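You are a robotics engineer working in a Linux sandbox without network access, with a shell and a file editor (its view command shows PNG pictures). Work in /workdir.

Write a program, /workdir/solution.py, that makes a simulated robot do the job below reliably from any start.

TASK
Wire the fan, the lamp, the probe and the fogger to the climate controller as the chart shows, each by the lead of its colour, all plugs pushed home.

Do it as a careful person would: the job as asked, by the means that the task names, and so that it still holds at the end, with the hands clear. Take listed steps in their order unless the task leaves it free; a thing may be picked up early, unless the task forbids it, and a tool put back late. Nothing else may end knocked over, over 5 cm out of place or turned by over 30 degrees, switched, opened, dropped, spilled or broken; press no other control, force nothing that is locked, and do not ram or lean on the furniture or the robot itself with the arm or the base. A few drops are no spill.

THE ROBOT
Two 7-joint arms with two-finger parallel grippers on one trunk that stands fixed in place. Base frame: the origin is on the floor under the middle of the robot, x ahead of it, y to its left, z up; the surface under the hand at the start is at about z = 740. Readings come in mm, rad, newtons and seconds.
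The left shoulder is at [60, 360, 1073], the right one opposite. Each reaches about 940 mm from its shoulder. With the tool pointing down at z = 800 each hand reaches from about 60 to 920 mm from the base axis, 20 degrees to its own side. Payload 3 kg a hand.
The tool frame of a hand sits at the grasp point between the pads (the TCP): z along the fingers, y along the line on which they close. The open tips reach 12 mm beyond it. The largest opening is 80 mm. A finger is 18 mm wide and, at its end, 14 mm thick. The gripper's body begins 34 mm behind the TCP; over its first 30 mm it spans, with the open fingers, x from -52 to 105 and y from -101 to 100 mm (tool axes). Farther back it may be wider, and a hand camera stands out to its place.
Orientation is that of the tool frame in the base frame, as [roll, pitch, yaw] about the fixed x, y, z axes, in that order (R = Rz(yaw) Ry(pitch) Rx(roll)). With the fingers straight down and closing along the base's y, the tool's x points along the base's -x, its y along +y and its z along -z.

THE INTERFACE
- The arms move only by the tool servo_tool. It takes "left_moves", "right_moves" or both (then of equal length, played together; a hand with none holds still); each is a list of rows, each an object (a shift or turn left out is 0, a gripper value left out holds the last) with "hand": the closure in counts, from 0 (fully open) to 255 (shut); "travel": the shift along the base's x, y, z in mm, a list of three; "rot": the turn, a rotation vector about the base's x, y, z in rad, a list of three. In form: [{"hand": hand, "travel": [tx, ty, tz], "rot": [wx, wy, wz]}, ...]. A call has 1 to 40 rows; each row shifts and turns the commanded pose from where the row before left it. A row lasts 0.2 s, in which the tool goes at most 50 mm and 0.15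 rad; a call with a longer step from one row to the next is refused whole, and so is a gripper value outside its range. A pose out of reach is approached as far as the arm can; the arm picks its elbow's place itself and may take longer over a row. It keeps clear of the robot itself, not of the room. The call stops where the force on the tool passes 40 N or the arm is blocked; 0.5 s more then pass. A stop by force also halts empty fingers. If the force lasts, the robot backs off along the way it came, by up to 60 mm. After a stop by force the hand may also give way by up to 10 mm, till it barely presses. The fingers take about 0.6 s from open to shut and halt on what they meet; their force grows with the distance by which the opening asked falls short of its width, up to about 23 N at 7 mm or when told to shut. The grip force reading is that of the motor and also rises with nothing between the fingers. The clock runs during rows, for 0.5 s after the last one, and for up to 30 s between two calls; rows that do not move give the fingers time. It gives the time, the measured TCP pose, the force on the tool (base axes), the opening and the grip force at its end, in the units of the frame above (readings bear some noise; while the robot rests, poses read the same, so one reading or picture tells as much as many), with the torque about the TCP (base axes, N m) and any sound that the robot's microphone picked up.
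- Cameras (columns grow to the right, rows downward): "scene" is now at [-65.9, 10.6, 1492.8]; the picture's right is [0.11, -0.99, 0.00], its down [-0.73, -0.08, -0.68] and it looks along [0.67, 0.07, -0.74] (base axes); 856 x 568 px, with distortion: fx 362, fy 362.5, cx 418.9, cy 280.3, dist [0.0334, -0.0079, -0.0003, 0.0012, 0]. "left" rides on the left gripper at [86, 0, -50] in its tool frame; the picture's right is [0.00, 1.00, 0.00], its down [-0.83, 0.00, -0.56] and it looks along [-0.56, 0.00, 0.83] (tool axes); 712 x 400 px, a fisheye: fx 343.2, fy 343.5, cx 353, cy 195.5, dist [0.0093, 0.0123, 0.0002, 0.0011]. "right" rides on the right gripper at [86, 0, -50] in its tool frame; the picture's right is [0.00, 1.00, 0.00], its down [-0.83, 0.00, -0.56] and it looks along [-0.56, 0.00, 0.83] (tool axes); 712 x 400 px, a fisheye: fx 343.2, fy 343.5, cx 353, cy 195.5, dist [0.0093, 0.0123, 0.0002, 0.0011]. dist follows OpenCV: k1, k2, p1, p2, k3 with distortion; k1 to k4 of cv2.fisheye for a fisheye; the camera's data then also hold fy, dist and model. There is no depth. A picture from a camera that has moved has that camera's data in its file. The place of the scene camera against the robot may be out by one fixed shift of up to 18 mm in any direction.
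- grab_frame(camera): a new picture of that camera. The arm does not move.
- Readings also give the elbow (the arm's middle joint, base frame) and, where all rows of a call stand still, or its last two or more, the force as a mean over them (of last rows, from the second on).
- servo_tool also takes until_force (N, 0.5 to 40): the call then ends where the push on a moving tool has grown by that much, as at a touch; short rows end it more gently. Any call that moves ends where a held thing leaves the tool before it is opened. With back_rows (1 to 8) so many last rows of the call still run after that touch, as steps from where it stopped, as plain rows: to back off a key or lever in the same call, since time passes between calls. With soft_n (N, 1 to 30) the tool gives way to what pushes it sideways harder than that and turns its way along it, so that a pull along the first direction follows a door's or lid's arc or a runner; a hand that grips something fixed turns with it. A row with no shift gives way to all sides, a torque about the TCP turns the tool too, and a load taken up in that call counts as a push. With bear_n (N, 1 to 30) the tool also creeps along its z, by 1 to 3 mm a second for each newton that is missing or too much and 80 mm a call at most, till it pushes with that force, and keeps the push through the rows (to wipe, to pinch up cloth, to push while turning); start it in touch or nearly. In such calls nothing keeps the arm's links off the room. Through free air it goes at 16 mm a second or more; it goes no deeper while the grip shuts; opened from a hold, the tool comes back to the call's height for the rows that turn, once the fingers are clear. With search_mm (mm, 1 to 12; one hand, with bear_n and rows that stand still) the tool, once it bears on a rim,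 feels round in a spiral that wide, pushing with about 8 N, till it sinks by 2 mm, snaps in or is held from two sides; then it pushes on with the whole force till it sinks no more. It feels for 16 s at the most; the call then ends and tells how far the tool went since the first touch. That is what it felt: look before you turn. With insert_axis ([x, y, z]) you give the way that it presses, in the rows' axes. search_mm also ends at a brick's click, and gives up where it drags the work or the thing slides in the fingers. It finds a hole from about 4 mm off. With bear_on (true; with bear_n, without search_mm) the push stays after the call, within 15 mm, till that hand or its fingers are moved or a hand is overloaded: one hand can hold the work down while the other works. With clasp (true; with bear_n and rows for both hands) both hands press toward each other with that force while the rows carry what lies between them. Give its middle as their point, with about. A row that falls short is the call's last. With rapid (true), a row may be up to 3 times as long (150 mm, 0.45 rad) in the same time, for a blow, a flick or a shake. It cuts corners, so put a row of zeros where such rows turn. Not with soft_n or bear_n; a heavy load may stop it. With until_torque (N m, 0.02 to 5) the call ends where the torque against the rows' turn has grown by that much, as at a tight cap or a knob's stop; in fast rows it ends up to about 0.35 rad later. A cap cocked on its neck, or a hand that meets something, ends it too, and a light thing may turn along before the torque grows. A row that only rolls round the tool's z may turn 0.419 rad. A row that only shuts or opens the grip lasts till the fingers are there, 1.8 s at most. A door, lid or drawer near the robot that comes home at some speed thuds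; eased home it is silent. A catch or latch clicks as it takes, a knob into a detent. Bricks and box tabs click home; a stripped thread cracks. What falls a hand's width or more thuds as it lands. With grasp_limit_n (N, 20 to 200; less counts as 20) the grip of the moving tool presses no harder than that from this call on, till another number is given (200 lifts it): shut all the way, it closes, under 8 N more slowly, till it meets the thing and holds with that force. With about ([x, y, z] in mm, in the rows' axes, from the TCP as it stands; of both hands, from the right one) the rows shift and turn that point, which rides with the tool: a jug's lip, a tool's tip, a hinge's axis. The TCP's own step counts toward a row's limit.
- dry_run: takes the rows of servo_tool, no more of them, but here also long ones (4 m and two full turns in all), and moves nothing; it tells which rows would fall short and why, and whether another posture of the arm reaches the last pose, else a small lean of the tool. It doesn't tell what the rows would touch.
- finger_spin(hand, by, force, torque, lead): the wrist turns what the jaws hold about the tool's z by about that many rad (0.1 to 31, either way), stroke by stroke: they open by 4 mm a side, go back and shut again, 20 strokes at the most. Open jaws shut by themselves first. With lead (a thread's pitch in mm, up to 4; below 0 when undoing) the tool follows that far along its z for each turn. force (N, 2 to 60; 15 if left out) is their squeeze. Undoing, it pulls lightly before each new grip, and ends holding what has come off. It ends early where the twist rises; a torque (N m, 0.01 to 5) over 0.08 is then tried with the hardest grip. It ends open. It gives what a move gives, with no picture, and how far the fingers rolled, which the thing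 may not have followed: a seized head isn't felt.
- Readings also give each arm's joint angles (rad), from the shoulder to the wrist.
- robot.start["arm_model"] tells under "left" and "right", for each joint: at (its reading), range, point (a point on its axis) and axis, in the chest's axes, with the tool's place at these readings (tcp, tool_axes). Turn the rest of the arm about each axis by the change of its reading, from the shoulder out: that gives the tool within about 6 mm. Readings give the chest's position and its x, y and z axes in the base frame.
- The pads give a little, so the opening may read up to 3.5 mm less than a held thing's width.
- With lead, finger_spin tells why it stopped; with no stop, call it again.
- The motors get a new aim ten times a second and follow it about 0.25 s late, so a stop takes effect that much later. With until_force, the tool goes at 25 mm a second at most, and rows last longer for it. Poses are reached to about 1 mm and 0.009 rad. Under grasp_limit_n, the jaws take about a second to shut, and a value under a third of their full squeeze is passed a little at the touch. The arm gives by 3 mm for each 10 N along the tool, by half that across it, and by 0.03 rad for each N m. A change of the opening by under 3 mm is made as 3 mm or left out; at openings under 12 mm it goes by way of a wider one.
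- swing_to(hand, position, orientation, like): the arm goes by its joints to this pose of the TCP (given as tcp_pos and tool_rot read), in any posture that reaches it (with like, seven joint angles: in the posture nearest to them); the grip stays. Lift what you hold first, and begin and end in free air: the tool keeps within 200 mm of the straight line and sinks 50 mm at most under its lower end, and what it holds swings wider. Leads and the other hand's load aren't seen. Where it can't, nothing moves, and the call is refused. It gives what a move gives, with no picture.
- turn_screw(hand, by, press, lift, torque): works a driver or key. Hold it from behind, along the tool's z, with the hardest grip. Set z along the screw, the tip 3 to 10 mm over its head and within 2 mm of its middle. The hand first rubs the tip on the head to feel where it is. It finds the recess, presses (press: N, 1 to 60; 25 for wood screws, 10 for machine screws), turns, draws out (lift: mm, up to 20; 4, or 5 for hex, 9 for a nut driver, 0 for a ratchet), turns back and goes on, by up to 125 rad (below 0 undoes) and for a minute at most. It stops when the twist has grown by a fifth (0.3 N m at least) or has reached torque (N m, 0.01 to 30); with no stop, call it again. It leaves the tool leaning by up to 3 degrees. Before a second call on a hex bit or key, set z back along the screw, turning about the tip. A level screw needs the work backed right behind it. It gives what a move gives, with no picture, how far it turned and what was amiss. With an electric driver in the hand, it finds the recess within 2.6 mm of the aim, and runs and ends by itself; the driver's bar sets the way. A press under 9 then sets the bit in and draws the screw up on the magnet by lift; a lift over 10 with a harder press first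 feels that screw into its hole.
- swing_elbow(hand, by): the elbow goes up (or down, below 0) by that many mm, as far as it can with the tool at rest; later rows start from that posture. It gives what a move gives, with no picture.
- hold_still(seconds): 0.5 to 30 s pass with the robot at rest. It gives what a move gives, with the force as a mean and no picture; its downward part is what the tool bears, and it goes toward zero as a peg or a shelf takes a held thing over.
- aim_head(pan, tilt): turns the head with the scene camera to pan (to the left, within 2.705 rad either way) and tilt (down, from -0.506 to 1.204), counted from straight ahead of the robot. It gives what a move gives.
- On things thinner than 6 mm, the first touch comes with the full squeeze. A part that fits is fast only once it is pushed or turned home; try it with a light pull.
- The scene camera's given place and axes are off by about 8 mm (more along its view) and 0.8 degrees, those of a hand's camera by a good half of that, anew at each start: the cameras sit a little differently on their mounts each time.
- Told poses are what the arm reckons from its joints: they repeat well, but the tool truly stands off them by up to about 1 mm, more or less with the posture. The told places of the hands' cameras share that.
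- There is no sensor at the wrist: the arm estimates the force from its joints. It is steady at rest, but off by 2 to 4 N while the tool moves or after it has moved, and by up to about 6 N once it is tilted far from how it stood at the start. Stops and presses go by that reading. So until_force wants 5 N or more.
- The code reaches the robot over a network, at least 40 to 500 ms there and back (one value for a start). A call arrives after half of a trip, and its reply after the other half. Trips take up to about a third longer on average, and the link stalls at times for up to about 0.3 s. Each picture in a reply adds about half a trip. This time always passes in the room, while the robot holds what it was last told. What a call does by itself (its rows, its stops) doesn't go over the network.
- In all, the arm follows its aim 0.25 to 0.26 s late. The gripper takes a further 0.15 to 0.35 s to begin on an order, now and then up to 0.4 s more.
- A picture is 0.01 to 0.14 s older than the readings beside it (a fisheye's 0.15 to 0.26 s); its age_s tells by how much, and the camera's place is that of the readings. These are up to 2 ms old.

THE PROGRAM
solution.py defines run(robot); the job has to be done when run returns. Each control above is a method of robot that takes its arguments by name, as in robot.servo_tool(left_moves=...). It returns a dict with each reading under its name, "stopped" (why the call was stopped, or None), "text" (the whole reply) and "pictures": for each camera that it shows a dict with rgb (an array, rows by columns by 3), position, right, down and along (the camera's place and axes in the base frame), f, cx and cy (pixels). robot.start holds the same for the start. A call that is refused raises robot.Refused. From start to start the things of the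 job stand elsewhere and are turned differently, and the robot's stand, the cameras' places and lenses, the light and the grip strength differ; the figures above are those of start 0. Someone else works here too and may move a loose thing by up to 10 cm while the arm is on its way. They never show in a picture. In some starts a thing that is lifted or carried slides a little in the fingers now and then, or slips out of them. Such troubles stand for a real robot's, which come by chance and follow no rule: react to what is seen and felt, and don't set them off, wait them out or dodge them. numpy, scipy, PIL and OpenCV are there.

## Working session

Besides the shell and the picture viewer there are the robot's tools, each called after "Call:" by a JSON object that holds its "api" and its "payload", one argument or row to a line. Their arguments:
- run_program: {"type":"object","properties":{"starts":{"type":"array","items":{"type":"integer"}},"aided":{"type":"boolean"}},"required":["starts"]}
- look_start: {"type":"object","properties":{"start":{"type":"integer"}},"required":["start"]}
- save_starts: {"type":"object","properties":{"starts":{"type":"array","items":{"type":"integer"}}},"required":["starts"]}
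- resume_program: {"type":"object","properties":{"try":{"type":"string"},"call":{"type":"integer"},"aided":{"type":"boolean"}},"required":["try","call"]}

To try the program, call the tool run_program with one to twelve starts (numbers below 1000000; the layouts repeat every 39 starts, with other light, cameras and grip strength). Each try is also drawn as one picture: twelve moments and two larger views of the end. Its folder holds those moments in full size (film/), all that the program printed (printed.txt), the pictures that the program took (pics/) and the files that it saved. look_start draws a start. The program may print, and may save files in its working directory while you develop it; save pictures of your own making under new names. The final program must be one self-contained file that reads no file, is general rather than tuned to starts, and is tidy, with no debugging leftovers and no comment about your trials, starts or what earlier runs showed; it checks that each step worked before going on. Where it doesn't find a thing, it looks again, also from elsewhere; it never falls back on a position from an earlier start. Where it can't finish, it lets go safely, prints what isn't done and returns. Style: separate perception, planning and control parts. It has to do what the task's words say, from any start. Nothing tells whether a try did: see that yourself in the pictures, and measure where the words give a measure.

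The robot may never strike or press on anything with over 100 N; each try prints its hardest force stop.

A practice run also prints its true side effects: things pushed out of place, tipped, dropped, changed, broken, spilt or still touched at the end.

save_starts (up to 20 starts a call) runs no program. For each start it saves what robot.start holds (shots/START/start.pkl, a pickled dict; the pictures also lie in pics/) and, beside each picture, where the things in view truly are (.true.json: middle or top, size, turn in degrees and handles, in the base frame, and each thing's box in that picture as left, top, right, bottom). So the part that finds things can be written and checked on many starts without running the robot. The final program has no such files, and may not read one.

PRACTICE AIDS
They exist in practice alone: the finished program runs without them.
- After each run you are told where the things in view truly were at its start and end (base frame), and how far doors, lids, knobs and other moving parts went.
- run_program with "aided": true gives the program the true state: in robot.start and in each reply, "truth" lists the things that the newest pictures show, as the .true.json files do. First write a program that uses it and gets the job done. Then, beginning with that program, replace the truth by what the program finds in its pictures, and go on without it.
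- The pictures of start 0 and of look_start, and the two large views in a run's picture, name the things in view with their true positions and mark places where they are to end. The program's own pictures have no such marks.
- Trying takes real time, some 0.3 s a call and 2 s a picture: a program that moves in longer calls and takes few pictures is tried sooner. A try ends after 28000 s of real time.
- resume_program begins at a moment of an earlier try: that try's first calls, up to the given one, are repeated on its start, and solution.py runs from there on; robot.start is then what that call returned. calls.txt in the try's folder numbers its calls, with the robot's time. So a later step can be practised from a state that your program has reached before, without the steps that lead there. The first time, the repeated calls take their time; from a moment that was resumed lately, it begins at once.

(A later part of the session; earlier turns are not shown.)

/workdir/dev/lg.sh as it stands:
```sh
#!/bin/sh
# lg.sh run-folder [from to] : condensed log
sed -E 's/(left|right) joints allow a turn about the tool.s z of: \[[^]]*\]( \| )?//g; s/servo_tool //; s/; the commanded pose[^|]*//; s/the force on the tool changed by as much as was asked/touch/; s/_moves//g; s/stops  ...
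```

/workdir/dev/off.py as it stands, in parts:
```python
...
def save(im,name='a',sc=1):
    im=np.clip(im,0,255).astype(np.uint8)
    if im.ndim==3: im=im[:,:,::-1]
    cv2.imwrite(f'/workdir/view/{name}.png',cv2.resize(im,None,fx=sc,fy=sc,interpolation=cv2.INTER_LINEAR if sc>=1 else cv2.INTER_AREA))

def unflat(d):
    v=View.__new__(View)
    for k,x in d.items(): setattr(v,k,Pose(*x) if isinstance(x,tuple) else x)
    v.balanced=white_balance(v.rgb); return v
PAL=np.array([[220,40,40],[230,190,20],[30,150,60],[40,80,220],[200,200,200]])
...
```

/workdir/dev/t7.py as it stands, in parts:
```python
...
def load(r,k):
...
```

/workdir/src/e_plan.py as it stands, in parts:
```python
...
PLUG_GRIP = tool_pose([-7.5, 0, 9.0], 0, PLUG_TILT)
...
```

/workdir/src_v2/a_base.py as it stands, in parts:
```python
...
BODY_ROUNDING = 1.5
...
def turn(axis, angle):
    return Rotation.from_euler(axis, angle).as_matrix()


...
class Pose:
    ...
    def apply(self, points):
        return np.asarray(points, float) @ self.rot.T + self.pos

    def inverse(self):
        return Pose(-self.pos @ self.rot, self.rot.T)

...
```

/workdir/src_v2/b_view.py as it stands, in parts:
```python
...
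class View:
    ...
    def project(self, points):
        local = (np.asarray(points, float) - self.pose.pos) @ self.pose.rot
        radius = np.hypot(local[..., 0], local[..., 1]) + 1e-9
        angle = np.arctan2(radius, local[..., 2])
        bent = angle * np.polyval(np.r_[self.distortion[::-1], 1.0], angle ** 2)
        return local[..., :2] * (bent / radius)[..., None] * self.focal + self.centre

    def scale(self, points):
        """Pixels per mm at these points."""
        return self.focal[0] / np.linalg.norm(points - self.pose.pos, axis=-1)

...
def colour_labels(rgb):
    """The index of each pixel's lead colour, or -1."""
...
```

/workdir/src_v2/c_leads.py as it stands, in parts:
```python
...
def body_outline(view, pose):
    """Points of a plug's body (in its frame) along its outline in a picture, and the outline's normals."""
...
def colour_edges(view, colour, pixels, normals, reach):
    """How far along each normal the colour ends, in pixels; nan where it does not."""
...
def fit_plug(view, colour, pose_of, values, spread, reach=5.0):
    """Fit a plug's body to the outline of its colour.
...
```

Call:
{"api": "run_program", "payload": {
  "starts": [0,4,13,15,16,17,18,19,20,21,22,23],
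  "aided": true
}}

```text
start 0: the program ran to its end; ended at 660 s after 353 calls; force stops 0; side effects: none; picture: runs/022_start0/film.png
truly, at the start (base frame, mm): blue lead middle [503.0, -96.0, 744.0]; blue plug middle [626.0, -50.0, 747.0], turned -97.0 degrees; blue plug middle [614.0, -170.0, 747.0], turned -96.0 degrees; yellow lead middle [529.0, 120.0, 744.0]; yellow plug middle [639.0, 193.0, 747.0], turned -81.0 degrees; yellow plug middle [653.0, 73.0, 747.0], turned -84.0 degrees; green lead middle [608.0, 219.0, 743.0]; green plug middle [731.0, 270.0, 747.0], turned -94.0 degrees; green plug middle [724.0, 151.0, 747.0], turned -94.0 degrees; red lead middle [579.0, -31.0, 743.0]; red plug middle [703.0, 18.0, 747.0], turned -91.0 degrees; red plug middle [690.0, -101.0, 747.0], turned -96.0 degrees
truly, at the end (base frame, mm): blue lead middle [604.0, 163.0, 755.0]; blue plug middle [721.0, 215.0, 772.0], turned -90.0 degrees; blue plug middle [721.0, 106.0, 772.0], turned -90.0 degrees; yellow lead middle [619.0, 193.0, 754.0]; yellow plug middle [721.0, 325.0, 772.0], turned -90.0 degrees; yellow plug middle [721.0, 62.0, 772.0], turned -90.0 degrees; green lead middle [618.0, -115.0, 757.0]; green plug middle [723.0, 18.0, 772.0], turned -90.0 degrees; green plug middle [723.0, -245.0, 772.0], turned -90.0 degrees; red lead middle [605.0, -82.0, 753.0]; red plug middle [721.0, -26.0, 772.0], turned -90.0 degrees; red plug middle [721.0, -135.0, 772.0], turned -90.0 degrees
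All four leads are wired.
pB wR wR pY pG bY wY wY bG wG wG bB wB wB n | elbow 419 swings 2 []

start 4: the program ran to its end; ended at 635 s after 372 calls; force stops 0; side effects: none; picture: runs/022_start4/film.png
truly, at the start (base frame, mm): blue lead middle [470.0, -189.0, 743.0]; blue plug middle [593.0, -142.0, 747.0], turned -96.0 degrees; blue plug middle [580.0, -261.0, 747.0], turned -96.0 degrees; yellow lead middle [569.0, -38.0, 743.0]; yellow plug middle [642.0, 72.0, 747.0], turned -61.0 degrees; yellow plug middle [701.0, -33.0, 747.0], turned -61.0 degrees; green lead middle [537.0, 258.0, 743.0]; green plug middle [671.0, 256.0, 747.0], turned -117.0 degrees; green plug middle [616.0, 149.0, 747.0], turned -117.0 degrees; red lead middle [656.0, -90.0, 746.0]; red plug middle [793.0, -77.0, 747.0], turned -116.0 degrees; red plug middle [740.0, -185.0, 747.0], turned -116.0 degrees
truly, at the end (base frame, mm): blue lead middle [604.0, 162.0, 753.0]; blue plug middle [721.0, 215.0, 772.0], turned -90.0 degrees; blue plug middle [721.0, 106.0, 772.0], turned -90.0 degrees; yellow lead middle [618.0, 194.0, 757.0]; yellow plug middle [721.0, 325.0, 772.0], turned -90.0 degrees; yellow plug middle [721.0, 62.0, 772.0], turned -90.0 degrees; green lead middle [617.0, -114.0, 759.0]; green plug middle [723.0, 18.0, 772.0], turned -90.0 degrees; green plug middle [723.0, -245.0, 772.0], turned -90.0 degrees; red lead middle [605.0, -95.0, 756.0]; red plug middle [721.0, -26.0, 772.0], turned -90.0 degrees; red plug middle [721.0, -135.0, 772.0], turned -90.0 degrees
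All four leads are wired.
pG bB wB wB pR pY bR wR wR pG bY wY wY wG wG n | elbow 436 swings 2 []

start 13: the program ran to its end; ended at 630 s after 383 calls; force stops 0; side effects: none; picture: runs/022_start13/film.png
truly, at the start (base frame, mm): blue lead middle [535.0, -52.0, 744.0]; blue plug middle [649.0, 15.0, 747.0], turned -86.0 degrees; blue plug middle [657.0, -105.0, 747.0], turned -87.0 degrees; yellow lead middle [564.0, 156.0, 743.0]; yellow plug middle [680.0, 218.0, 747.0], turned -89.0 degrees; yellow plug middle [683.0, 98.0, 747.0], turned -89.0 degrees; green lead middle [648.0, 380.0, 743.0]; green plug middle [765.0, 446.0, 747.0], turned -87.0 degrees; green plug middle [771.0, 326.0, 747.0], turned -87.0 degrees; red lead middle [591.0, -116.0, 743.0]; red plug middle [694.0, -34.0, 747.0], turned -79.0 degrees; red plug middle [718.0, -151.0, 747.0], turned -79.0 degrees
truly, at the end (base frame, mm): blue lead middle [604.0, 213.0, 755.0]; blue plug middle [721.0, 265.0, 772.0], turned -90.0 degrees; blue plug middle [721.0, 156.0, 772.0], turned -89.0 degrees; yellow lead middle [619.0, 244.0, 754.0]; yellow plug middle [721.0, 375.0, 772.0], turned -90.0 degrees; yellow plug middle [721.0, 112.0, 772.0], turned -90.0 degrees; green lead middle [618.0, -64.0, 758.0]; green plug middle [723.0, 68.0, 772.0], turned -90.0 degrees; green plug middle [723.0, -195.0, 772.0], turned -90.0 degrees; red lead middle [604.0, -31.0, 753.0]; red plug middle [721.0, 24.0, 772.0], turned -90.0 degrees; red plug middle [721.0, -85.0, 772.0], turned -92.0 degrees
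green lead, wire: the plug is not seen between the fingers as it should be
green lead, wire: the plug is not seen between the fingers as it should be
All four leads are wired.
pG wY+ wY bB wB wB bR wR wR pG bG wG wG bG wG wG n | elbow 416 swings 1 []

start 15: the program ran to its end; ended at 647 s after 375 calls; force stops 0; side effects: none; picture: runs/022_start15/film.png
truly, at the start (base frame, mm): blue lead middle [469.0, -227.0, 743.0]; blue plug middle [588.0, -169.0, 747.0], turned -91.0 degrees; blue plug middle [585.0, -289.0, 747.0], turned -91.0 degrees; yellow lead middle [524.0, 30.0, 743.0]; yellow plug middle [642.0, 89.0, 747.0], turned -91.0 degrees; yellow plug middle [641.0, -31.0, 747.0], turned -92.0 degrees; green lead middle [554.0, 338.0, 743.0]; green plug middle [687.0, 351.0, 747.0], turned -111.0 degrees; green plug middle [644.0, 239.0, 747.0], turned -111.0 degrees; red lead middle [476.0, 3.0, 744.0]; red plug middle [598.0, 48.0, 747.0], turned -97.0 degrees; red plug middle [588.0, -73.0, 747.0], turned -95.0 degrees; stock orchid middle [886.0, -484.0, 858.0], turned -70.0 degrees
truly, at the end (base frame, mm): blue lead middle [604.0, 164.0, 755.0]; blue plug middle [721.0, 215.0, 772.0], turned -90.0 degrees; blue plug middle [721.0, 106.0, 773.0], turned -90.0 degrees; yellow lead middle [619.0, 194.0, 753.0]; yellow plug middle [721.0, 325.0, 772.0], turned -90.0 degrees; yellow plug middle [721.0, 62.0, 772.0], turned -90.0 degrees; green lead middle [618.0, -114.0, 757.0]; green plug middle [723.0, 18.0, 772.0], turned -90.0 degrees; green plug middle [723.0, -245.0, 772.0], turned -90.0 degrees; red lead middle [604.0, -82.0, 752.0]; red plug middle [721.0, -26.0, 771.0], turned -90.0 degrees; red plug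 middle [721.0, -135.0, 772.0], turned -90.0 degrees
All four leads are wired.
pB pR pY bR wR wR pG wY wY bG wG wG bB wB wB n | elbow 427 swings 3 []

start 16: the program ran to its end; ended at 665 s after 370 calls; force stops 0; side effects: none; picture: runs/022_start16/film.png
truly, at the start (base frame, mm): blue lead middle [465.0, -15.0, 743.0]; blue plug middle [595.0, 9.0, 747.0], turned -106.0 degrees; blue plug middle [561.0, -106.0, 747.0], turned -106.0 degrees; yellow lead middle [569.0, 250.0, 743.0]; yellow plug middle [701.0, 242.0, 747.0], turned -121.0 degrees; yellow plug middle [640.0, 138.0, 747.0], turned -121.0 degrees; green lead middle [551.0, 396.0, 743.0]; green plug middle [670.0, 458.0, 747.0], turned -89.0 degrees; green plug middle [672.0, 338.0, 747.0], turned -89.0 degrees; red lead middle [564.0, 9.0, 744.0]; red plug middle [669.0, 92.0, 747.0], turned -79.0 degrees; red plug middle [691.0, -26.0, 747.0], turned -79.0 degrees
truly, at the end (base frame, mm): blue lead middle [604.0, 206.0, 755.0]; blue plug middle [721.0, 265.0, 772.0], turned -90.0 degrees; blue plug middle [721.0, 156.0, 772.0], turned -90.0 degrees; yellow lead middle [619.0, 242.0, 753.0]; yellow plug middle [721.0, 375.0, 772.0], turned -90.0 degrees; yellow plug middle [721.0, 112.0, 772.0], turned -89.0 degrees; green lead middle [617.0, -65.0, 757.0]; green plug middle [723.0, 68.0, 772.0], turned -90.0 degrees; green plug middle [723.0, -195.0, 772.0], turned -90.0 degrees; red lead middle [604.0, -32.0, 753.0]; red plug middle [721.0, 24.0, 772.0], turned -90.0 degrees; red plug middle [721.0, -85.0, 772.0], turned -90.0 degrees
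All four leads are wired.
pY pR pG wY wY bB wB wB bR wR wR pG bG wG wG n | elbow 459 swings 2 []

start 17: the program ran to its end; ended at 622 s after 368 calls; force stops 0; side effects: none; picture: runs/022_start17/film.png
truly, at the start (base frame, mm): blue lead middle [540.0, -236.0, 743.0]; blue plug middle [666.0, -197.0, 747.0], turned -100.0 degrees; blue plug middle [646.0, -315.0, 747.0], turned -100.0 degrees; yellow lead middle [480.0, 86.0, 744.0]; yellow plug middle [586.0, 165.0, 747.0], turned -81.0 degrees; yellow plug middle [605.0, 46.0, 747.0], turned -81.0 degrees; green lead middle [558.0, 204.0, 743.0]; green plug middle [677.0, 268.0, 747.0], turned -88.0 degrees; green plug middle [680.0, 148.0, 747.0], turned -88.0 degrees; red lead middle [587.0, -103.0, 743.0]; red plug middle [705.0, -44.0, 747.0], turned -90.0 degrees; red plug middle [704.0, -164.0, 747.0], turned -90.0 degrees
truly, at the end (base frame, mm): blue lead middle [604.0, 164.0, 754.0]; blue plug middle [721.0, 215.0, 772.0], turned -90.0 degrees; blue plug middle [721.0, 106.0, 772.0], turned -90.0 degrees; yellow lead middle [619.0, 193.0, 753.0]; yellow plug middle [720.0, 325.0, 771.0], turned -90.0 degrees; yellow plug middle [721.0, 62.0, 772.0], turned -90.0 degrees; green lead middle [618.0, -114.0, 757.0]; green plug middle [723.0, 18.0, 772.0], turned -90.0 degrees; green plug middle [723.0, -245.0, 772.0], turned -90.0 degrees; red lead middle [605.0, -83.0, 753.0]; red plug middle [721.0, -26.0, 772.0], turned -90.0 degrees; red plug middle [721.0, -135.0, 772.0], turned -89.0 degrees
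All four leads are wired.
bR wR wR pY pG bY wY wY pB bG wG wG bB wB wB n | elbow 419 swings 1 []

start 18: the program ran to its end; ended at 730 s after 403 calls; force stops 0; side effects: none; picture: runs/022_start18/film.png
truly, at the start (base frame, mm): blue lead middle [622.0, -171.0, 744.0]; blue plug middle [753.0, -164.0, 747.0], turned -114.0 degrees; blue plug middle [706.0, -274.0, 747.0], turned -114.0 degrees; yellow lead middle [618.0, 88.0, 743.0]; yellow plug middle [720.0, 171.0, 747.0], turned -79.0 degrees; yellow plug middle [746.0, 54.0, 747.0], turned -78.0 degrees; green lead middle [535.0, 175.0, 744.0]; green plug middle [649.0, 245.0, 747.0], turned -85.0 degrees; green plug middle [659.0, 124.0, 747.0], turned -83.0 degrees; red lead middle [607.0, -111.0, 743.0]; red plug middle [690.0, -4.0, 747.0], turned -63.0 degrees; red plug middle [733.0, -110.0, 747.0], turned -57.0 degrees
truly, at the end (base frame, mm): blue lead middle [654.0, 158.0, 755.0]; blue plug middle [771.0, 215.0, 772.0], turned -90.0 degrees; blue plug middle [771.0, 106.0, 772.0], turned -90.0 degrees; yellow lead middle [669.0, 194.0, 754.0]; yellow plug middle [771.0, 325.0, 772.0], turned -90.0 degrees; yellow plug middle [771.0, 62.0, 772.0], turned -90.0 degrees; green lead middle [669.0, -114.0, 754.0]; green plug middle [773.0, 18.0, 772.0], turned -90.0 degrees; green plug middle [773.0, -245.0, 772.0], turned -90.0 degrees; red lead middle [654.0, -83.0, 755.0]; red plug middle [771.0, -26.0, 772.0], turned -90.0 degrees; red plug middle [771.0, -135.0, 772.0], turned -90.0 degrees
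green lead, wire: the plug has slid in the fingers
All four leads are wired.
pG wY wY pG pG mG wG wG pB dG wG bR wR wR bB wB wB n | elbow 427 swings 2 []

start 19: the program ran to its end; ended at 715 s after 383 calls; force stops 0; side effects: none; picture: runs/022_start19/film.png
truly, at the start (base frame, mm): blue lead middle [513.0, -253.0, 743.0]; blue plug middle [626.0, -184.0, 747.0], turned -86.0 degrees; blue plug middle [635.0, -304.0, 747.0], turned -86.0 degrees; yellow lead middle [581.0, -2.0, 743.0]; yellow plug middle [697.0, 63.0, 747.0], turned -88.0 degrees; yellow plug middle [701.0, -57.0, 747.0], turned -88.0 degrees; green lead middle [517.0, 294.0, 743.0]; green plug middle [644.0, 338.0, 747.0], turned -98.0 degrees; green plug middle [627.0, 219.0, 747.0], turned -98.0 degrees; red lead middle [502.0, -79.0, 744.0]; red plug middle [596.0, 14.0, 747.0], turned -73.0 degrees; red plug middle [632.0, -102.0, 747.0], turned -72.0 degrees
truly, at the end (base frame, mm): blue lead middle [604.0, 163.0, 755.0]; blue plug middle [721.0, 215.0, 772.0], turned -90.0 degrees; blue plug middle [721.0, 106.0, 772.0], turned -90.0 degrees; yellow lead middle [619.0, 193.0, 754.0]; yellow plug middle [721.0, 325.0, 772.0], turned -90.0 degrees; yellow plug middle [721.0, 62.0, 772.0], turned -90.0 degrees; green lead middle [618.0, -114.0, 758.0]; green plug middle [723.0, 18.0, 772.0], turned -90.0 degrees; green plug middle [723.0, -245.0, 772.0], turned -90.0 degrees; red lead middle [604.0, -77.0, 753.0]; red plug middle [721.0, -26.0, 772.0], turned -90.0 degrees; red plug middle [721.0, -135.0, 772.0], turned -90.0 degrees
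All four leads are wired.
pG pR bY wY wY bR wR wR pB bB wB wB pG bG wG wG n | elbow 441 swings 2 []

start 20: the program ran to its end; ended at 655 s after 373 calls; force stops 0; side effects: none; picture: runs/022_start20/film.png
truly, at the start (base frame, mm): blue lead middle [502.0, -131.0, 743.0]; blue plug middle [590.0, -32.0, 747.0], turned -68.0 degrees; blue plug middle [634.0, -143.0, 747.0], turned -68.0 degrees; yellow lead middle [564.0, 98.0, 743.0]; yellow plug middle [692.0, 133.0, 747.0], turned -102.0 degrees; yellow plug middle [667.0, 15.0, 747.0], turned -102.0 degrees; green lead middle [476.0, 265.0, 743.0]; green plug middle [607.0, 296.0, 747.0], turned -103.0 degrees; green plug middle [579.0, 179.0, 747.0], turned -103.0 degrees; red lead middle [581.0, 42.0, 744.0]; red plug middle [696.0, 89.0, 747.0], turned -88.0 degrees; red plug middle [701.0, -30.0, 747.0], turned -88.0 degrees
truly, at the end (base frame, mm): blue lead middle [604.0, 213.0, 755.0]; blue plug middle [721.0, 265.0, 773.0], turned -90.0 degrees; blue plug middle [721.0, 156.0, 772.0], turned -90.0 degrees; yellow lead middle [619.0, 244.0, 754.0]; yellow plug middle [721.0, 375.0, 772.0], turned -90.0 degrees; yellow plug middle [721.0, 112.0, 772.0], turned -90.0 degrees; green lead middle [618.0, -64.0, 756.0]; green plug middle [723.0, 68.0, 772.0], turned -90.0 degrees; green plug middle [723.0, -195.0, 772.0], turned -90.0 degrees; red lead middle [605.0, -13.0, 753.0]; red plug middle [721.0, 24.0, 772.0], turned -90.0 degrees; red plug middle [721.0, -85.0, 772.0], turned -90.0 degrees
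All four leads are wired.
pB pR pY bR wR wR pG wG wG bY wY wY bB wB wB n | elbow 446 swings 5 []

start 21: the program ran to its end; ended at 555 s after 317 calls; force stops 0; side effects: none; picture: runs/022_start21/film.png
truly, at the start (base frame, mm): blue lead middle [538.0, -314.0, 743.0]; blue plug middle [611.0, -204.0, 747.0], turned -60.0 degrees; blue plug middle [670.0, -308.0, 747.0], turned -60.0 degrees; yellow lead middle [567.0, 164.0, 743.0]; yellow plug middle [698.0, 182.0, 747.0], turned -109.0 degrees; yellow plug middle [659.0, 69.0, 747.0], turned -109.0 degrees; green lead middle [454.0, 274.0, 743.0]; green plug middle [572.0, 337.0, 747.0], turned -89.0 degrees; green plug middle [575.0, 217.0, 747.0], turned -90.0 degrees; red lead middle [587.0, -53.0, 743.0]; red plug middle [711.0, -9.0, 747.0], turned -97.0 degrees; red plug middle [696.0, -128.0, 747.0], turned -97.0 degrees
truly, at the end (base frame, mm): blue lead middle [604.0, 164.0, 755.0]; blue plug middle [721.0, 215.0, 772.0], turned -90.0 degrees; blue plug middle [721.0, 106.0, 772.0], turned -90.0 degrees; yellow lead middle [619.0, 194.0, 754.0]; yellow plug middle [721.0, 325.0, 772.0], turned -90.0 degrees; yellow plug middle [721.0, 62.0, 772.0], turned -90.0 degrees; green lead middle [618.0, -115.0, 757.0]; green plug middle [723.0, 18.0, 772.0], turned -90.0 degrees; green plug middle [723.0, -245.0, 772.0], turned -90.0 degrees; red lead middle [605.0, -83.0, 753.0]; red plug middle [721.0, -26.0, 772.0], turned -90.0 degrees; red plug middle [721.0, -135.0, 772.0], turned -90.0 degrees
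All four leads are wired.
wR wR pG wY wY pB bG wG wG bB wB wB n | elbow 427 swings 2 []

start 22: the program ran to its end; ended at 564 s after 324 calls; force stops 0; side effects: none; picture: runs/022_start22/film.png
truly, at the start (base frame, mm): blue lead middle [641.0, -102.0, 745.0]; blue plug middle [779.0, -81.0, 747.0], turned -116.0 degrees; blue plug middle [726.0, -189.0, 747.0], turned -116.0 degrees; yellow lead middle [487.0, 44.0, 744.0]; yellow plug middle [617.0, 67.0, 747.0], turned -107.0 degrees; yellow plug middle [583.0, -48.0, 747.0], turned -107.0 degrees; green lead middle [460.0, 215.0, 743.0]; green plug middle [590.0, 249.0, 747.0], turned -102.0 degrees; green plug middle [565.0, 132.0, 747.0], turned -102.0 degrees; red lead middle [506.0, -12.0, 743.0]; red plug middle [633.0, 24.0, 747.0], turned -101.0 degrees; red plug middle [610.0, -94.0, 747.0], turned -101.0 degrees
truly, at the end (base frame, mm): blue lead middle [605.0, 143.0, 755.0]; blue plug middle [721.0, 215.0, 772.0], turned -90.0 degrees; blue plug middle [721.0, 106.0, 772.0], turned -90.0 degrees; yellow lead middle [619.0, 194.0, 753.0]; yellow plug middle [721.0, 325.0, 772.0], turned -90.0 degrees; yellow plug middle [721.0, 62.0, 772.0], turned -90.0 degrees; green lead middle [618.0, -114.0, 757.0]; green plug middle [723.0, 18.0, 772.0], turned -90.0 degrees; green plug middle [723.0, -245.0, 772.0], turned -90.0 degrees; red lead middle [605.0, -83.0, 753.0]; red plug middle [721.0, -26.0, 772.0], turned -90.0 degrees; red plug middle [721.0, -135.0, 772.0], turned -90.0 degrees
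All four leads are wired.
pG bY wY wY bB wR wR wG wG bB wB wB n | elbow 419 swings 4 []

start 23: the program ran to its end; ended at 607 s after 338 calls; force stops 0; side effects: none; picture: runs/022_start23/film.png
truly, at the start (base frame, mm): blue lead middle [431.0, -206.0, 743.0]; blue plug middle [545.0, -138.0, 747.0], turned -86.0 degrees; blue plug middle [553.0, -257.0, 747.0], turned -86.0 degrees; yellow lead middle [530.0, 55.0, 744.0]; yellow plug middle [660.0, 82.0, 747.0], turned -105.0 degrees; yellow plug middle [628.0, -34.0, 747.0], turned -105.0 degrees; green lead middle [518.0, 280.0, 743.0]; green plug middle [640.0, 336.0, 747.0], turned -92.0 degrees; green plug middle [636.0, 216.0, 747.0], turned -92.0 degrees; red lead middle [493.0, -24.0, 743.0]; red plug middle [612.0, 33.0, 747.0], turned -91.0 degrees; red plug middle [609.0, -87.0, 747.0], turned -91.0 degrees
truly, at the end (base frame, mm): blue lead middle [604.0, 164.0, 755.0]; blue plug middle [721.0, 215.0, 772.0], turned -90.0 degrees; blue plug middle [721.0, 106.0, 772.0], turned -90.0 degrees; yellow lead middle [619.0, 193.0, 754.0]; yellow plug middle [721.0, 325.0, 772.0], turned -89.0 degrees; yellow plug middle [721.0, 62.0, 772.0], turned -90.0 degrees; green lead middle [617.0, -115.0, 757.0]; green plug middle [723.0, 18.0, 772.0], turned -90.0 degrees; green plug middle [723.0, -245.0, 772.0], turned -90.0 degrees; red lead middle [605.0, -82.0, 753.0]; red plug middle [721.0, -26.0, 772.0], turned -90.0 degrees; red plug middle [721.0, -135.0, 772.0], turned -90.0 degrees
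All four leads are wired.
pG bY wY wY bB wR wR wB wB pG bG wG wG n | elbow 432 swings 2 []
```

```bash
cd /workdir && grep -n "!!" runs/022_start13/log.txt runs/022_start18/log.txt; W=230 dev/lg.sh 022_start13 262 320 | sed -E 's/E[lr]\[[^]]*\]J\[[^]]*\]//g'; ls runs/022_start13/held*
```

```text
runs/022_start13/log.txt:340:## !! green lead, wire: the plug is not seen between the fingers as it should be
runs/022_start13/log.txt:360:## !! green lead, wire: the plug is not seen between the fingers as it should be
runs/022_start13/log.txt:456:## !! All four leads are wired.
runs/022_start18/log.txt:188:## !! green lead, wire: the plug has slid in the fingers
runs/022_start18/log.txt:477:## !! All four leads are wired.
262 grab right
263 432.7 {'left': 12, 'right': 12} ([450.3, 500.4, 1039.5], [-1.4, 0.0, -1.8], 80.0) ([449.9, -500.4, 1039.8], [1.7, 1.2, 0.4], 80.0)    
264 grab left
265 grab right
## [11] call 265 views 4 plan 0.1s bring right green [-360.  -280.2] -> [-276. -280.] | r20 y20 g02w b20
## over 0.6 -0.4 0.1 0.7 0.1 0.9
266 439.1 {'right': 20} ([374.9, -189.3, 822.8], [2.2, -0.7, -0.6], 24.3)   
267 grab right
268 440.6 {'right': 4} ([373.1, -189.6, 771.5], [0.3, -0.7, -1.3], 24.3)   
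269 442.8 {'right': 8, 'until_force': 8.0} ([373.0, -189.5, 752.7], [0.8, 0.2, 1.4], 24.3)   
270 444.1 {'right': 1} ([373.1, -189.4, 752.7], [0.8, 0.6, 0.9], 2.5)   
271 450.1 {'right': 27} ([658.8, -190.8, 989.1], [1.9, -0.5, -0.7], 2.5)   
272 452.7 hold_still {'seconds': 2.0}  
273 457.6 {'right': 22} ([457.9, -189.5, 772.2], [2.5, -0.7, -0.3], 2.5)   
274 459.2 {'right': 5, 'until_force': 8.0} ([457.9, -189.5, 754.3], [2.9, 0.4, 1.4], 2.7)   
275 460.4 {'right': 1} ([457.9, -189.5, 754.3], [3.0, 0.3, 1.4], 24.8)   
276 465.3 {'right': 22} ([583.8, -109.1, 1040.5], [3.0, 0.0, 0.2], 24.8)   
277 468.2 {'left': 8, 'right': 8} ([585.0, 290.0, 1041.7], [-0.7, 0.5, -2.5], 80.0) ([584.4, -109.7, 1039.7], [2.1, 0.9, -1.1], 80.0)    
278 grab left
279 grab right
280 472.2 {'left': 12, 'right': 12} ([450.0, 500.4, 1038.8], [0.0, -0.2, -0.7], 80.0) ([449.8, -500.7, 1039.8], [3.0, -2.0, 0.1], 80.0)    
281 grab left
282 grab right
## [12] call 282 views 4 plan 0.1s wire right green [ -90.2 -315.4] 3 -> -285 | r20 y20 g02w b20
## over -0.6 -1.3 0.7 -0.6 1.1 1.7
283 477.5 {'right': 15} ([603.8, -226.8, 817.0], [3.2, -0.2, 0.6], 24.8)   
284 grab right
## near green (array([-0.3,  0.5,  0. ]), 5.1, 0.57) err [-2.6 -0.1  0.  -4.5]
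285 479.5 {'right': 6} ([635.6, -226.0, 815.8], [1.8, 2.3, 2.3], 24.8)   
286 480.9 {'right': 4} ([636.3, -226.1, 773.9], [1.0, 1.9, 2.3], 24.8)   
287 483.1 {'right': 8, 'until_force': 8.0} ([635.6, -225.0, 756.0], [1.4, 2.1, 1.8], 24.8)   
288 484.2 {'right': 1} ([635.6, -225.0, 756.1], [1.5, 1.9, 2.0], 13.0)   
289 grab right
## held None
## !! green lead, wire: the plug is not seen between the fingers as it should be
290 485.6 {'right': 1} ([635.6, -225.0, 756.1], [1.6, 1.9, 1.8], 24.1)   
291 488.6 {'right': 12} ([583.4, -109.2, 1040.9], [0.6, -0.6, 0.6], 24.1)   
292 490.8 {'left': 8, 'right': 8} ([585.1, 289.9, 1040.4], [0.0, 0.5, -0.9], 80.0) ([585.2, -110.0, 1038.8], [1.0, -1.1, -0.2], 80.0)    
293 grab left
294 grab right
295 494.0 {'left': 12, 'right': 12} ([449.9, 500.2, 1039.8], [-0.1, 0.2, -0.9], 80.0) ([449.7, -500.8, 1039.9], [1.3, -0.1, -0.4], 80.0)    
296 grab left
297 grab right
## [13] call 297 views 4 plan 0.2s wire right green [ -90.6 -316. ] -2 -> -285 | r20 y20 g02w b20
## over -1.1 -1.4 0.9 -0.8 1.2 1.8
298 499.9 {'right': 16} ([603.4, -223.6, 817.4], [2.1, -0.4, 1.0], 23.8)   
299 grab right
## near green (array([-0.6,  0.3,  0. ]), 5.5, 0.59) err [-3.3 -0.1  0.  -4.4]
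300 502.0 {'right': 6} ([635.9, -226.3, 816.0], [3.1, -1.1, 1.4], 23.8)   
301 503.4 {'right': 4} ([635.5, -225.8, 773.3], [0.9, 1.5, 1.7], 23.8)   
302 505.6 {'right': 8, 'until_force': 8.0} ([635.3, -225.9, 756.3], [0.4, 0.5, 0.0], 23.8)   
303 506.7 {'right': 1} ([635.4, -225.9, 756.1], [1.1, 0.4, 0.2], 13.0)   
304 grab right
## held None
## !! green lead, wire: the plug is not seen between the fingers as it should be
305 508.1 {'right': 1} ([635.3, -225.9, 756.1], [1.0, 0.4, -0.2], 24.0)   
306 511.1 {'right': 12} ([584.0, -109.4, 1039.7], [1.2, 1.3, 0.0], 24.0)   
307 513.2 {'left': 8, 'right': 8} ([585.3, 290.0, 1039.1], [-0.5, 0.5, -0.4], 80.0) ([584.7, -110.1, 1039.9], [1.0, 0.9, 0.6], 79.6)    
308 grab left
309 grab right
310 516.4 {'left': 12, 'right': 12} ([449.9, 500.3, 1040.4], [-0.5, 0.2, -0.6], 80.0) ([449.9, -500.1, 1040.0], [2.4, 0.6, 0.1], 79.6)    
311 grab left
312 grab right
## [14] call 312 views 4 plan 0.2s bring right green [-286.2 -291.3] -> [-288. -280.] | r20 y20 g02w b20
## over -0.9 -1.3 0.4 -0.7 0.9 1.3
313 523.7 {'right': 22} ([448.9, -199.7, 823.0], [2.8, -1.0, 1.1], 24.4)   
314 grab right
315 525.2 {'right': 4} ([446.3, -200.1, 771.1], [2.1, 0.3, 1.6], 24.4)   
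316 527.4 {'right': 8, 'until_force': 8.0} ([447.6, -201.0, 752.4], [2.3, 0.1, 0.9], 24.4)   
317 528.5 {'right': 1} ([447.5, -201.0, 752.5], [2.3, 0.1, 0.9], 2.5)   
318 533.9 {'right': 24} ([659.2, -190.6, 1002.6], [1.6, -1.7, -0.4], 2.5)   
319 536.5 hold_still {'seconds': 2.0}  
320 542.5 {'right': 27} ([445.0, -190.1, 772.4], [1.3, -1.5, 0.6], 2.5)   
runs/022_start13/held01.pkl
runs/022_start13/held02.pkl
runs/022_start13/held03.pkl
runs/022_start13/held04.pkl
runs/022_start13/held05.pkl
runs/022_start13/held06.pkl
runs/022_start13/held07.pkl
runs/022_start13/held08.pkl
runs/022_start13/held09.pkl
runs/022_start13/held10.pkl
runs/022_start13/held11.pkl
runs/022_start13/held12.pkl
runs/022_start13/held13.pkl
runs/022_start13/held14.pkl
runs/022_start13/held15.pkl
runs/022_start13/held16.pkl
runs/022_start13/held17.pkl
runs/022_start13/held18.pkl
```

```bash
cd /workdir && W=230 dev/lg.sh 022_start18 90 215 | sed -E 's/E[lr]\[[^]]*\]J\[[^]]*\]//g' | grep -v grab | grep -E "##|until|'right': 1\}|'left': 1\}"
```

```text
90 150.4 {'left': 1} ([763.8, 325.0, 781.0], [-2.8, 0.7, -0.8], 24.5)   
91 151.3 {'left': 1} ([752.3, 326.2, 794.2], [0.1, 1.1, -0.8], 24.5)   
## seat yellow 293 [ 0.6 -0.7 -0.3] true [-0.3  1.   0.4  0.1]
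## [4] call 101 views 4 plan 0.9s park right green [-282.4 -406.3] -> [-276. -420.] | r02w<b y20 g02w b02w<r
## over 0.1 -0.6
105 178.3 {'right': 8, 'until_force': 8.0} ([503.5, -373.7, 752.0], [-0.5, 1.1, 1.5], 24.5)   
106 179.6 {'right': 1} ([503.5, -373.7, 752.1], [-0.5, 1.1, 1.6], 3.0)   
110 194.3 {'right': 5, 'until_force': 8.0} ([509.2, -387.2, 754.7], [0.1, 1.7, 1.8], 3.0)   
111 195.5 {'right': 1} ([510.1, -387.4, 754.6], [0.0, 1.5, 1.0], 24.0)   
## [5] call 118 views 4 plan 0.5s park right green [-284.4 -417.5] -> [-311. -380.] | r02w<b y20 g02w b02w<r
## over 0.2 0.3
122 220.1 {'right': 8, 'until_force': 8.0} ([502.0, -385.0, 753.0], [-0.6, 2.1, 0.8], 24.0)   
123 221.4 {'right': 1} ([501.9, -385.0, 753.0], [-0.3, 2.3, 1.0], 3.0)   
127 235.9 {'right': 5, 'until_force': 8.0} ([475.0, -347.2, 754.6], [0.0, 1.2, 0.2], 3.0)   
128 237.2 {'right': 1} ([475.0, -347.3, 754.6], [0.5, 1.0, 0.0], 24.0)   
## [6] call 135 views 4 plan 0.2s move right green [-137.9 -331.1] -19 grip 0 -> [-135.     5.1] 0 | r02w<b y20 g02w b02w<r
## over 0.2 0.2
## near green (array([ 0.5, -0. ,  0. ]), 4.2, 0.72) err [ 0.2  0.4  0.  -2.2]
140 261.6 {'right': 8, 'until_force': 8.0} ([646.8, -296.9, 757.3], [-0.8, 1.2, 1.0], 24.0)   
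141 262.9 {'right': 1} ([646.8, -296.8, 757.6], [-0.8, 1.1, 0.8], 13.2)   
144 271.3 {'right': 8, 'until_force': 8.0} ([648.3, 37.7, 758.4], [-0.2, 2.5, 1.9], 13.2)   
145 272.5 {'right': 1} ([648.3, 38.4, 758.5], [-0.2, 1.6, 0.8], 24.2)   
## [7] call 152 views 4 plan 0.2s wire right green [-149.7 -350.7] -68 -> -278 | r02w<b y20 g02w b02w<r
## over 0.8 0.6
## near green (array([0.3, 1.3, 0. ]), 0.4, 0.8) err [-2.3  1.1  0.   1.7]
157 296.3 {'right': 8, 'until_force': 8.0} ([634.0, -310.4, 755.9], [-0.9, 2.1, 1.8], 24.0)   
158 297.4 {'right': 1} ([634.0, -310.4, 755.9], [-1.0, 2.2, 1.3], 13.5)   
## taken green [31.1  0.8 -1.3] [-8.5] nominal err [-2.2 -0.6 -0.1 -1.4]
## slide green [-23.8   0.4   5.4] [7.8] nominal err [-2.7 -0.5 -0.1 -0.8]
## !! green lead, wire: the plug has slid in the fingers
162 305.0 {'right': 12, 'until_force': 15} ([692.1, -244.5, 781.3], [0.6, 2.0, -0.8], 13.5)   
163 306.9 {'right': 6, 'until_force': 8.0} ([691.4, -244.6, 765.9], [-1.1, 1.6, 1.5], 13.5)  STOP stopped in row 6 (right hand): touch
164 308.0 {'right': 1} ([691.5, -244.2, 766.5], [-0.6, 3.1, 2.2], 24.2)   
## [8] call 171 views 4 plan 0.2s wire right green [-132.    -0.3] 50 -> -15 | r02w<b y20 g02w b02w<r<g
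## over 0.5 0.3
## near green (array([0.5, 1.2, 0. ]), 0.6, 0.8) err [ 0.4  0.1  0.  -0. ]
176 331.6 {'right': 8, 'until_force': 8.0} ([649.0, 27.9, 756.1], [0.6, -0.1, 0.3], 24.0)   
177 332.9 {'right': 1} ([648.9, 27.9, 756.1], [0.5, -0.2, 0.2], 13.5)   
## taken green [2.8 0.2 0.3] [1.3] nominal err [ 0.1  0.3  0.1 -0. ]
## slide green [0.  1.2 0.1] [-1.7] nominal err [0.5 0.  0.2 0.1]
182 341.4 {'right': 15, 'until_force': 8.0} ([758.8, 17.5, 781.4], [-1.6, 1.7, -0.6], 13.5)  STOP stopped in row 13 (right hand): touch
183 342.2 {'right': 1} ([759.0, 17.7, 781.4], [-11.7, 0.8, 0.9], 13.5)   
184 343.1 {'right': 1} ([763.0, 17.7, 781.3], [-10.9, 0.5, 1.1], 13.5)   heard: snap
185 344.0 {'right': 1} ([764.1, 17.9, 781.4], [-18.1, -1.0, 2.9], 13.5)   
186 344.8 {'right': 1} ([764.2, 18.0, 781.4], [-27.0, -2.5, 4.9], 13.5)   
187 345.7 {'right': 1} ([764.1, 17.9, 781.2], [-3.5, 3.3, -0.9], 13.5)   
188 347.0 {'right': 1} ([764.5, 16.4, 782.4], [-0.6, 1.8, -0.3], 24.5)   
189 348.6 {'right': 1} ([752.8, 17.6, 795.5], [-0.3, 1.2, -0.9], 24.5)   
## seat green -15 [-1.2  0.5 -0.1] true [0.4 0.1 0.6 0.1]
## [9] call 198 views 4 plan 1.4s park right blue [-218.6 -242.8] -> [-459.   40.] | r02w<y<b<g y20 g11 b02w<r<g
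## over 0.4 -0.1 -0.1
202 375.6 {'right': 8, 'until_force': 8.0} ([566.1, -210.8, 753.2], [-0.4, 0.6, 1.8], 24.5)   
203 376.9 {'right': 1} ([566.2, -210.8, 753.3], [-0.3, 0.7, 1.8], 3.0)   
207 397.0 {'right': 5, 'until_force': 8.0} ([326.0, 72.8, 754.5], [0.3, 1.3, 2.4], 2.8)   
208 398.2 {'right': 1} ([326.1, 72.9, 754.7], [0.5, 1.3, 2.4], 23.8)   
## [10] call 215 views 4 plan 0.0s drag left green [-147.4 -185. ] -> [-189.6 -185. ] | r02w<y y20 g11 b02w
## over 0.6 0.6 -0.3
```

```bash
cd /workdir && cat > dev/t11.py <<'E'
exec(open('/workdir/dev/off.py').read())
ims=[]
for a in sys.argv[1:]:
    r,n=a.split(':'); d=pickle.load(open(f'/workdir/runs/{r}/{n}.pkl','rb')); v=unflat(d['view'])
    lab=colour_labels(v.balanced); 
    im=v.rgb.copy(); im2=np.where(lab[...,None]>=0,PAL[lab],v.rgb*0.6)
    c=v.project(v.gripper.apply([0,0,10]) if 'held' in n else Pose(*d['pose']).pos).astype(int)
    y0=int(np.clip(c[1]-110,0,180)); x0=int(np.clip(c[0]-110,0,490))
    ims.append(np.vstack([im[y0:y0+220,x0:x0+220],im2[y0:y0+220,x0:x0+220]]))
save(np.hstack(ims),'a',1.6)
E
grep -n "^## near" runs/022_start13/log.txt | wc -l;  grep -c "^## taken\|^## slide\|^## held" runs/022_start18/log.txt; grep "^## taken\|^## slide\|^## held" runs/022_start18/log.txt | head -8;  python dev/t11.py 022_start13:near07 022_start13:held13 022_start13:held15 022_start18:held05 022_start18:held06
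```

```text
10
18
## taken yellow [1.8 0.1 1.3] [-0.3] nominal err [-0.1  0.6 -0.1  0. ]
## slide yellow [-0.3  0.  -0.3] [-0.3] nominal err [0.4 0.4 0.1 0.1]
## taken yellow [1.3 0.  1.4] [-0.5] nominal err [ 0.2 -0.  -0.3 -0.2]
## slide yellow [ 0.2 -0.2  0.1] [-0.3] nominal err [ 0.3  0.5 -0.5 -0.7]
## taken green [31.1  0.8 -1.3] [-8.5] nominal err [-2.2 -0.6 -0.1 -1.4]
## slide green [-23.8   0.4   5.4] [7.8] nominal err [-2.7 -0.5 -0.1 -0.8]
## taken green [2.8 0.2 0.3] [1.3] nominal err [ 0.1  0.3  0.1 -0. ]
## slide green [0.  1.2 0.1] [-1.7] nominal err [0.5 0.  0.2 0.1]
```

View /workdir/view/a.png

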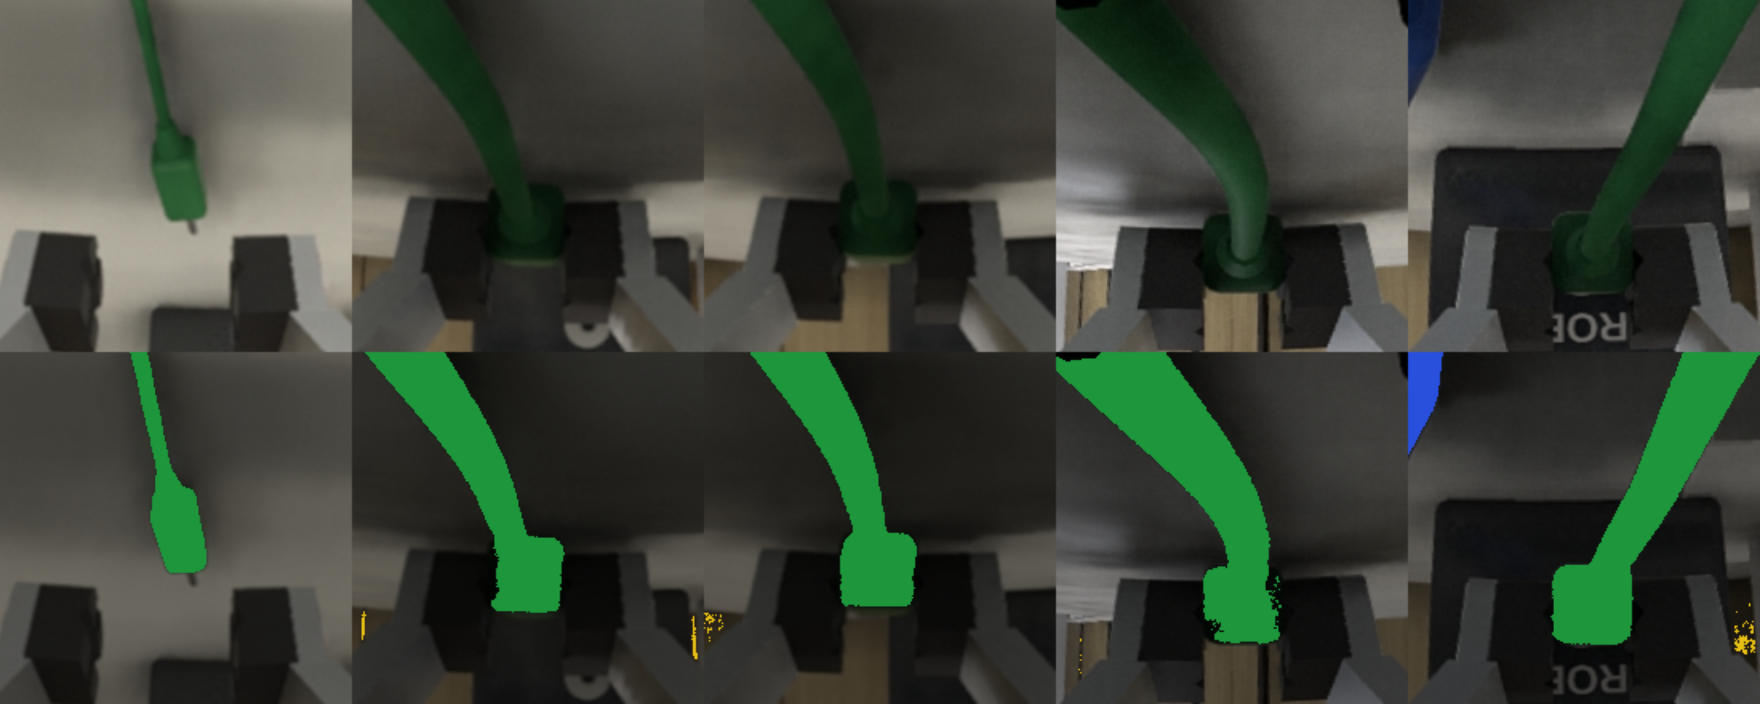

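```bash
cd /workdir && cat dev/t10.py; cat > dev/t12.py <<'E'
exec(open('/workdir/dev/off.py').read())
ims=[]
exp=PLUG_GRIP.inverse()
for a in sys.argv[1:]:
    r,n=a.split(':'); d=pickle.load(open(f'/workdir/runs/{r}/{n}.pkl','rb')); v=unflat(d['view']); colour=d['colour']
    def pose_of(values): return v.gripper @ exp @ Pose(values[:3], turn("y", values[3]))
    fits = [fit_plug(v, colour, pose_of, [0, 0, drop, 0], [6.0, 3.0, 4.0, 0.2], reach=4.0) for drop in (0, -4)]
    print(a,[(np.round(f[0],2).tolist(),round(f[1],2)) for f in fits])
    val=max(fits,key=lambda f:f[1])[0]
    S=6; c=v.project(pose_of(np.zeros(4)).pos).astype(int); x0,y0=c[0]-40,c[1]-45
    im=cv2.resize(np.clip(v.balanced[y0:y0+80,x0:x0+80]*3,0,255).astype(np.uint8),None,fx=S,fy=S,interpolation=cv2.INTER_NEAREST)
    for vv,col in ((np.zeros(4),(255,255,255)),(val,(255,0,255))):
        pts,nor=body_outline(v,pose_of(vv)); pl=pose_of(vv).apply(pts); g=v.project(pl)+nor*(BODY_ROUNDING*v.scale(pl))[:,None]
        for p in g: cv2.circle(im,tuple(((p-[x0,y0]+.5)*S).astype(int)),2,col,-1)
    e=colour_edges(v,colour,g,nor,6)
    for p in (g+nor*e[:,None])[~np.isnan(e)]: cv2.circle(im,tuple(((p-[x0,y0]+.5)*S).astype(int)),2,(255,255,0),-1)
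    ims.append(im)
save(np.hstack(ims),'a')
E
python dev/t12.py 022_start13:held13 022_start13:held14 022_start18:held05 022_start18:held01
```

```text
exec(open('/workdir/dev/off.py').read())
run=sys.argv[1]; rows=[]
for r in sorted(glob.glob(f'/workdir/runs/{run}_start*')):
    ref=None
    for f in sorted(glob.glob(r+'/held*.pkl')):
        d=pickle.load(open(f,'rb')); v=unflat(d['view']); B=Pose(*d['bench']); exp=PLUG_GRIP.inverse()
        h=held_plug(v,d['colour'],exp); q=B@v.gripper@exp
        t=min([t for t in d['truth'] if t['name']==d['colour']+' plug'],key=lambda t:np.linalg.norm(t['centre']-q.pos))
        e=(t['centre']-q.apply([2 if d['colour']=='green' else 0,0,0]))@q.rot
        pitch=np.degrees(np.arcsin(-q.rot[2,0]))
        if h is None: print(f,'None'); continue
        if v.gripper.pos[2]<25: ref=(h,e,t['tilt']-90+pitch); continue
        s=ref[0].inverse()@h
        rows.append([int(r.split('start')[1]),int(f[-6:-4]),s.pos[0],e[0]-ref[1][0],s.pos[2],e[2]-ref[1][2],np.degrees(rotation_vector(s.rot))[1],t['tilt']-90,pitch,np.degrees(rotation_vector((exp.inverse()@h).rot))[1]])
rows=np.array(rows); np.save('/tmp/rows.npy',rows)
print('start n  sx truex  sz truez  spitch truetilt handpitch abspitch')
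print(rows[(np.abs(rows[:,6])>2)|(np.abs(rows[:,7])>2)|(np.abs(rows[:,4])>.9)|(np.abs(rows[:,2])>2.5)])
print(len(rows),'rms',np.sqrt((rows**2).mean(0)))
022_start13:held13 [([14.74, -0.36, 0.22, -0.16], np.float64(0.38)), ([10.88, -0.46, -6.57, -0.64], np.float64(0.37))]
022_start13:held14 [([25.66, -0.53, -3.65, 0.0], np.float64(0.52)), ([15.88, -0.51, -0.08, 0.87], np.float64(0.25))]
022_start18:held05 [([31.08, 0.82, -1.29, -0.15], np.float64(0.59)), ([0.33, 1.8, -0.22, 0.04], np.float64(0.38))]
022_start18:held01 [([1.78, 0.11, 1.32, -0.0], np.float64(0.84)), ([0.0, 0.0, -4.0, 0.0], 0.0)]
```

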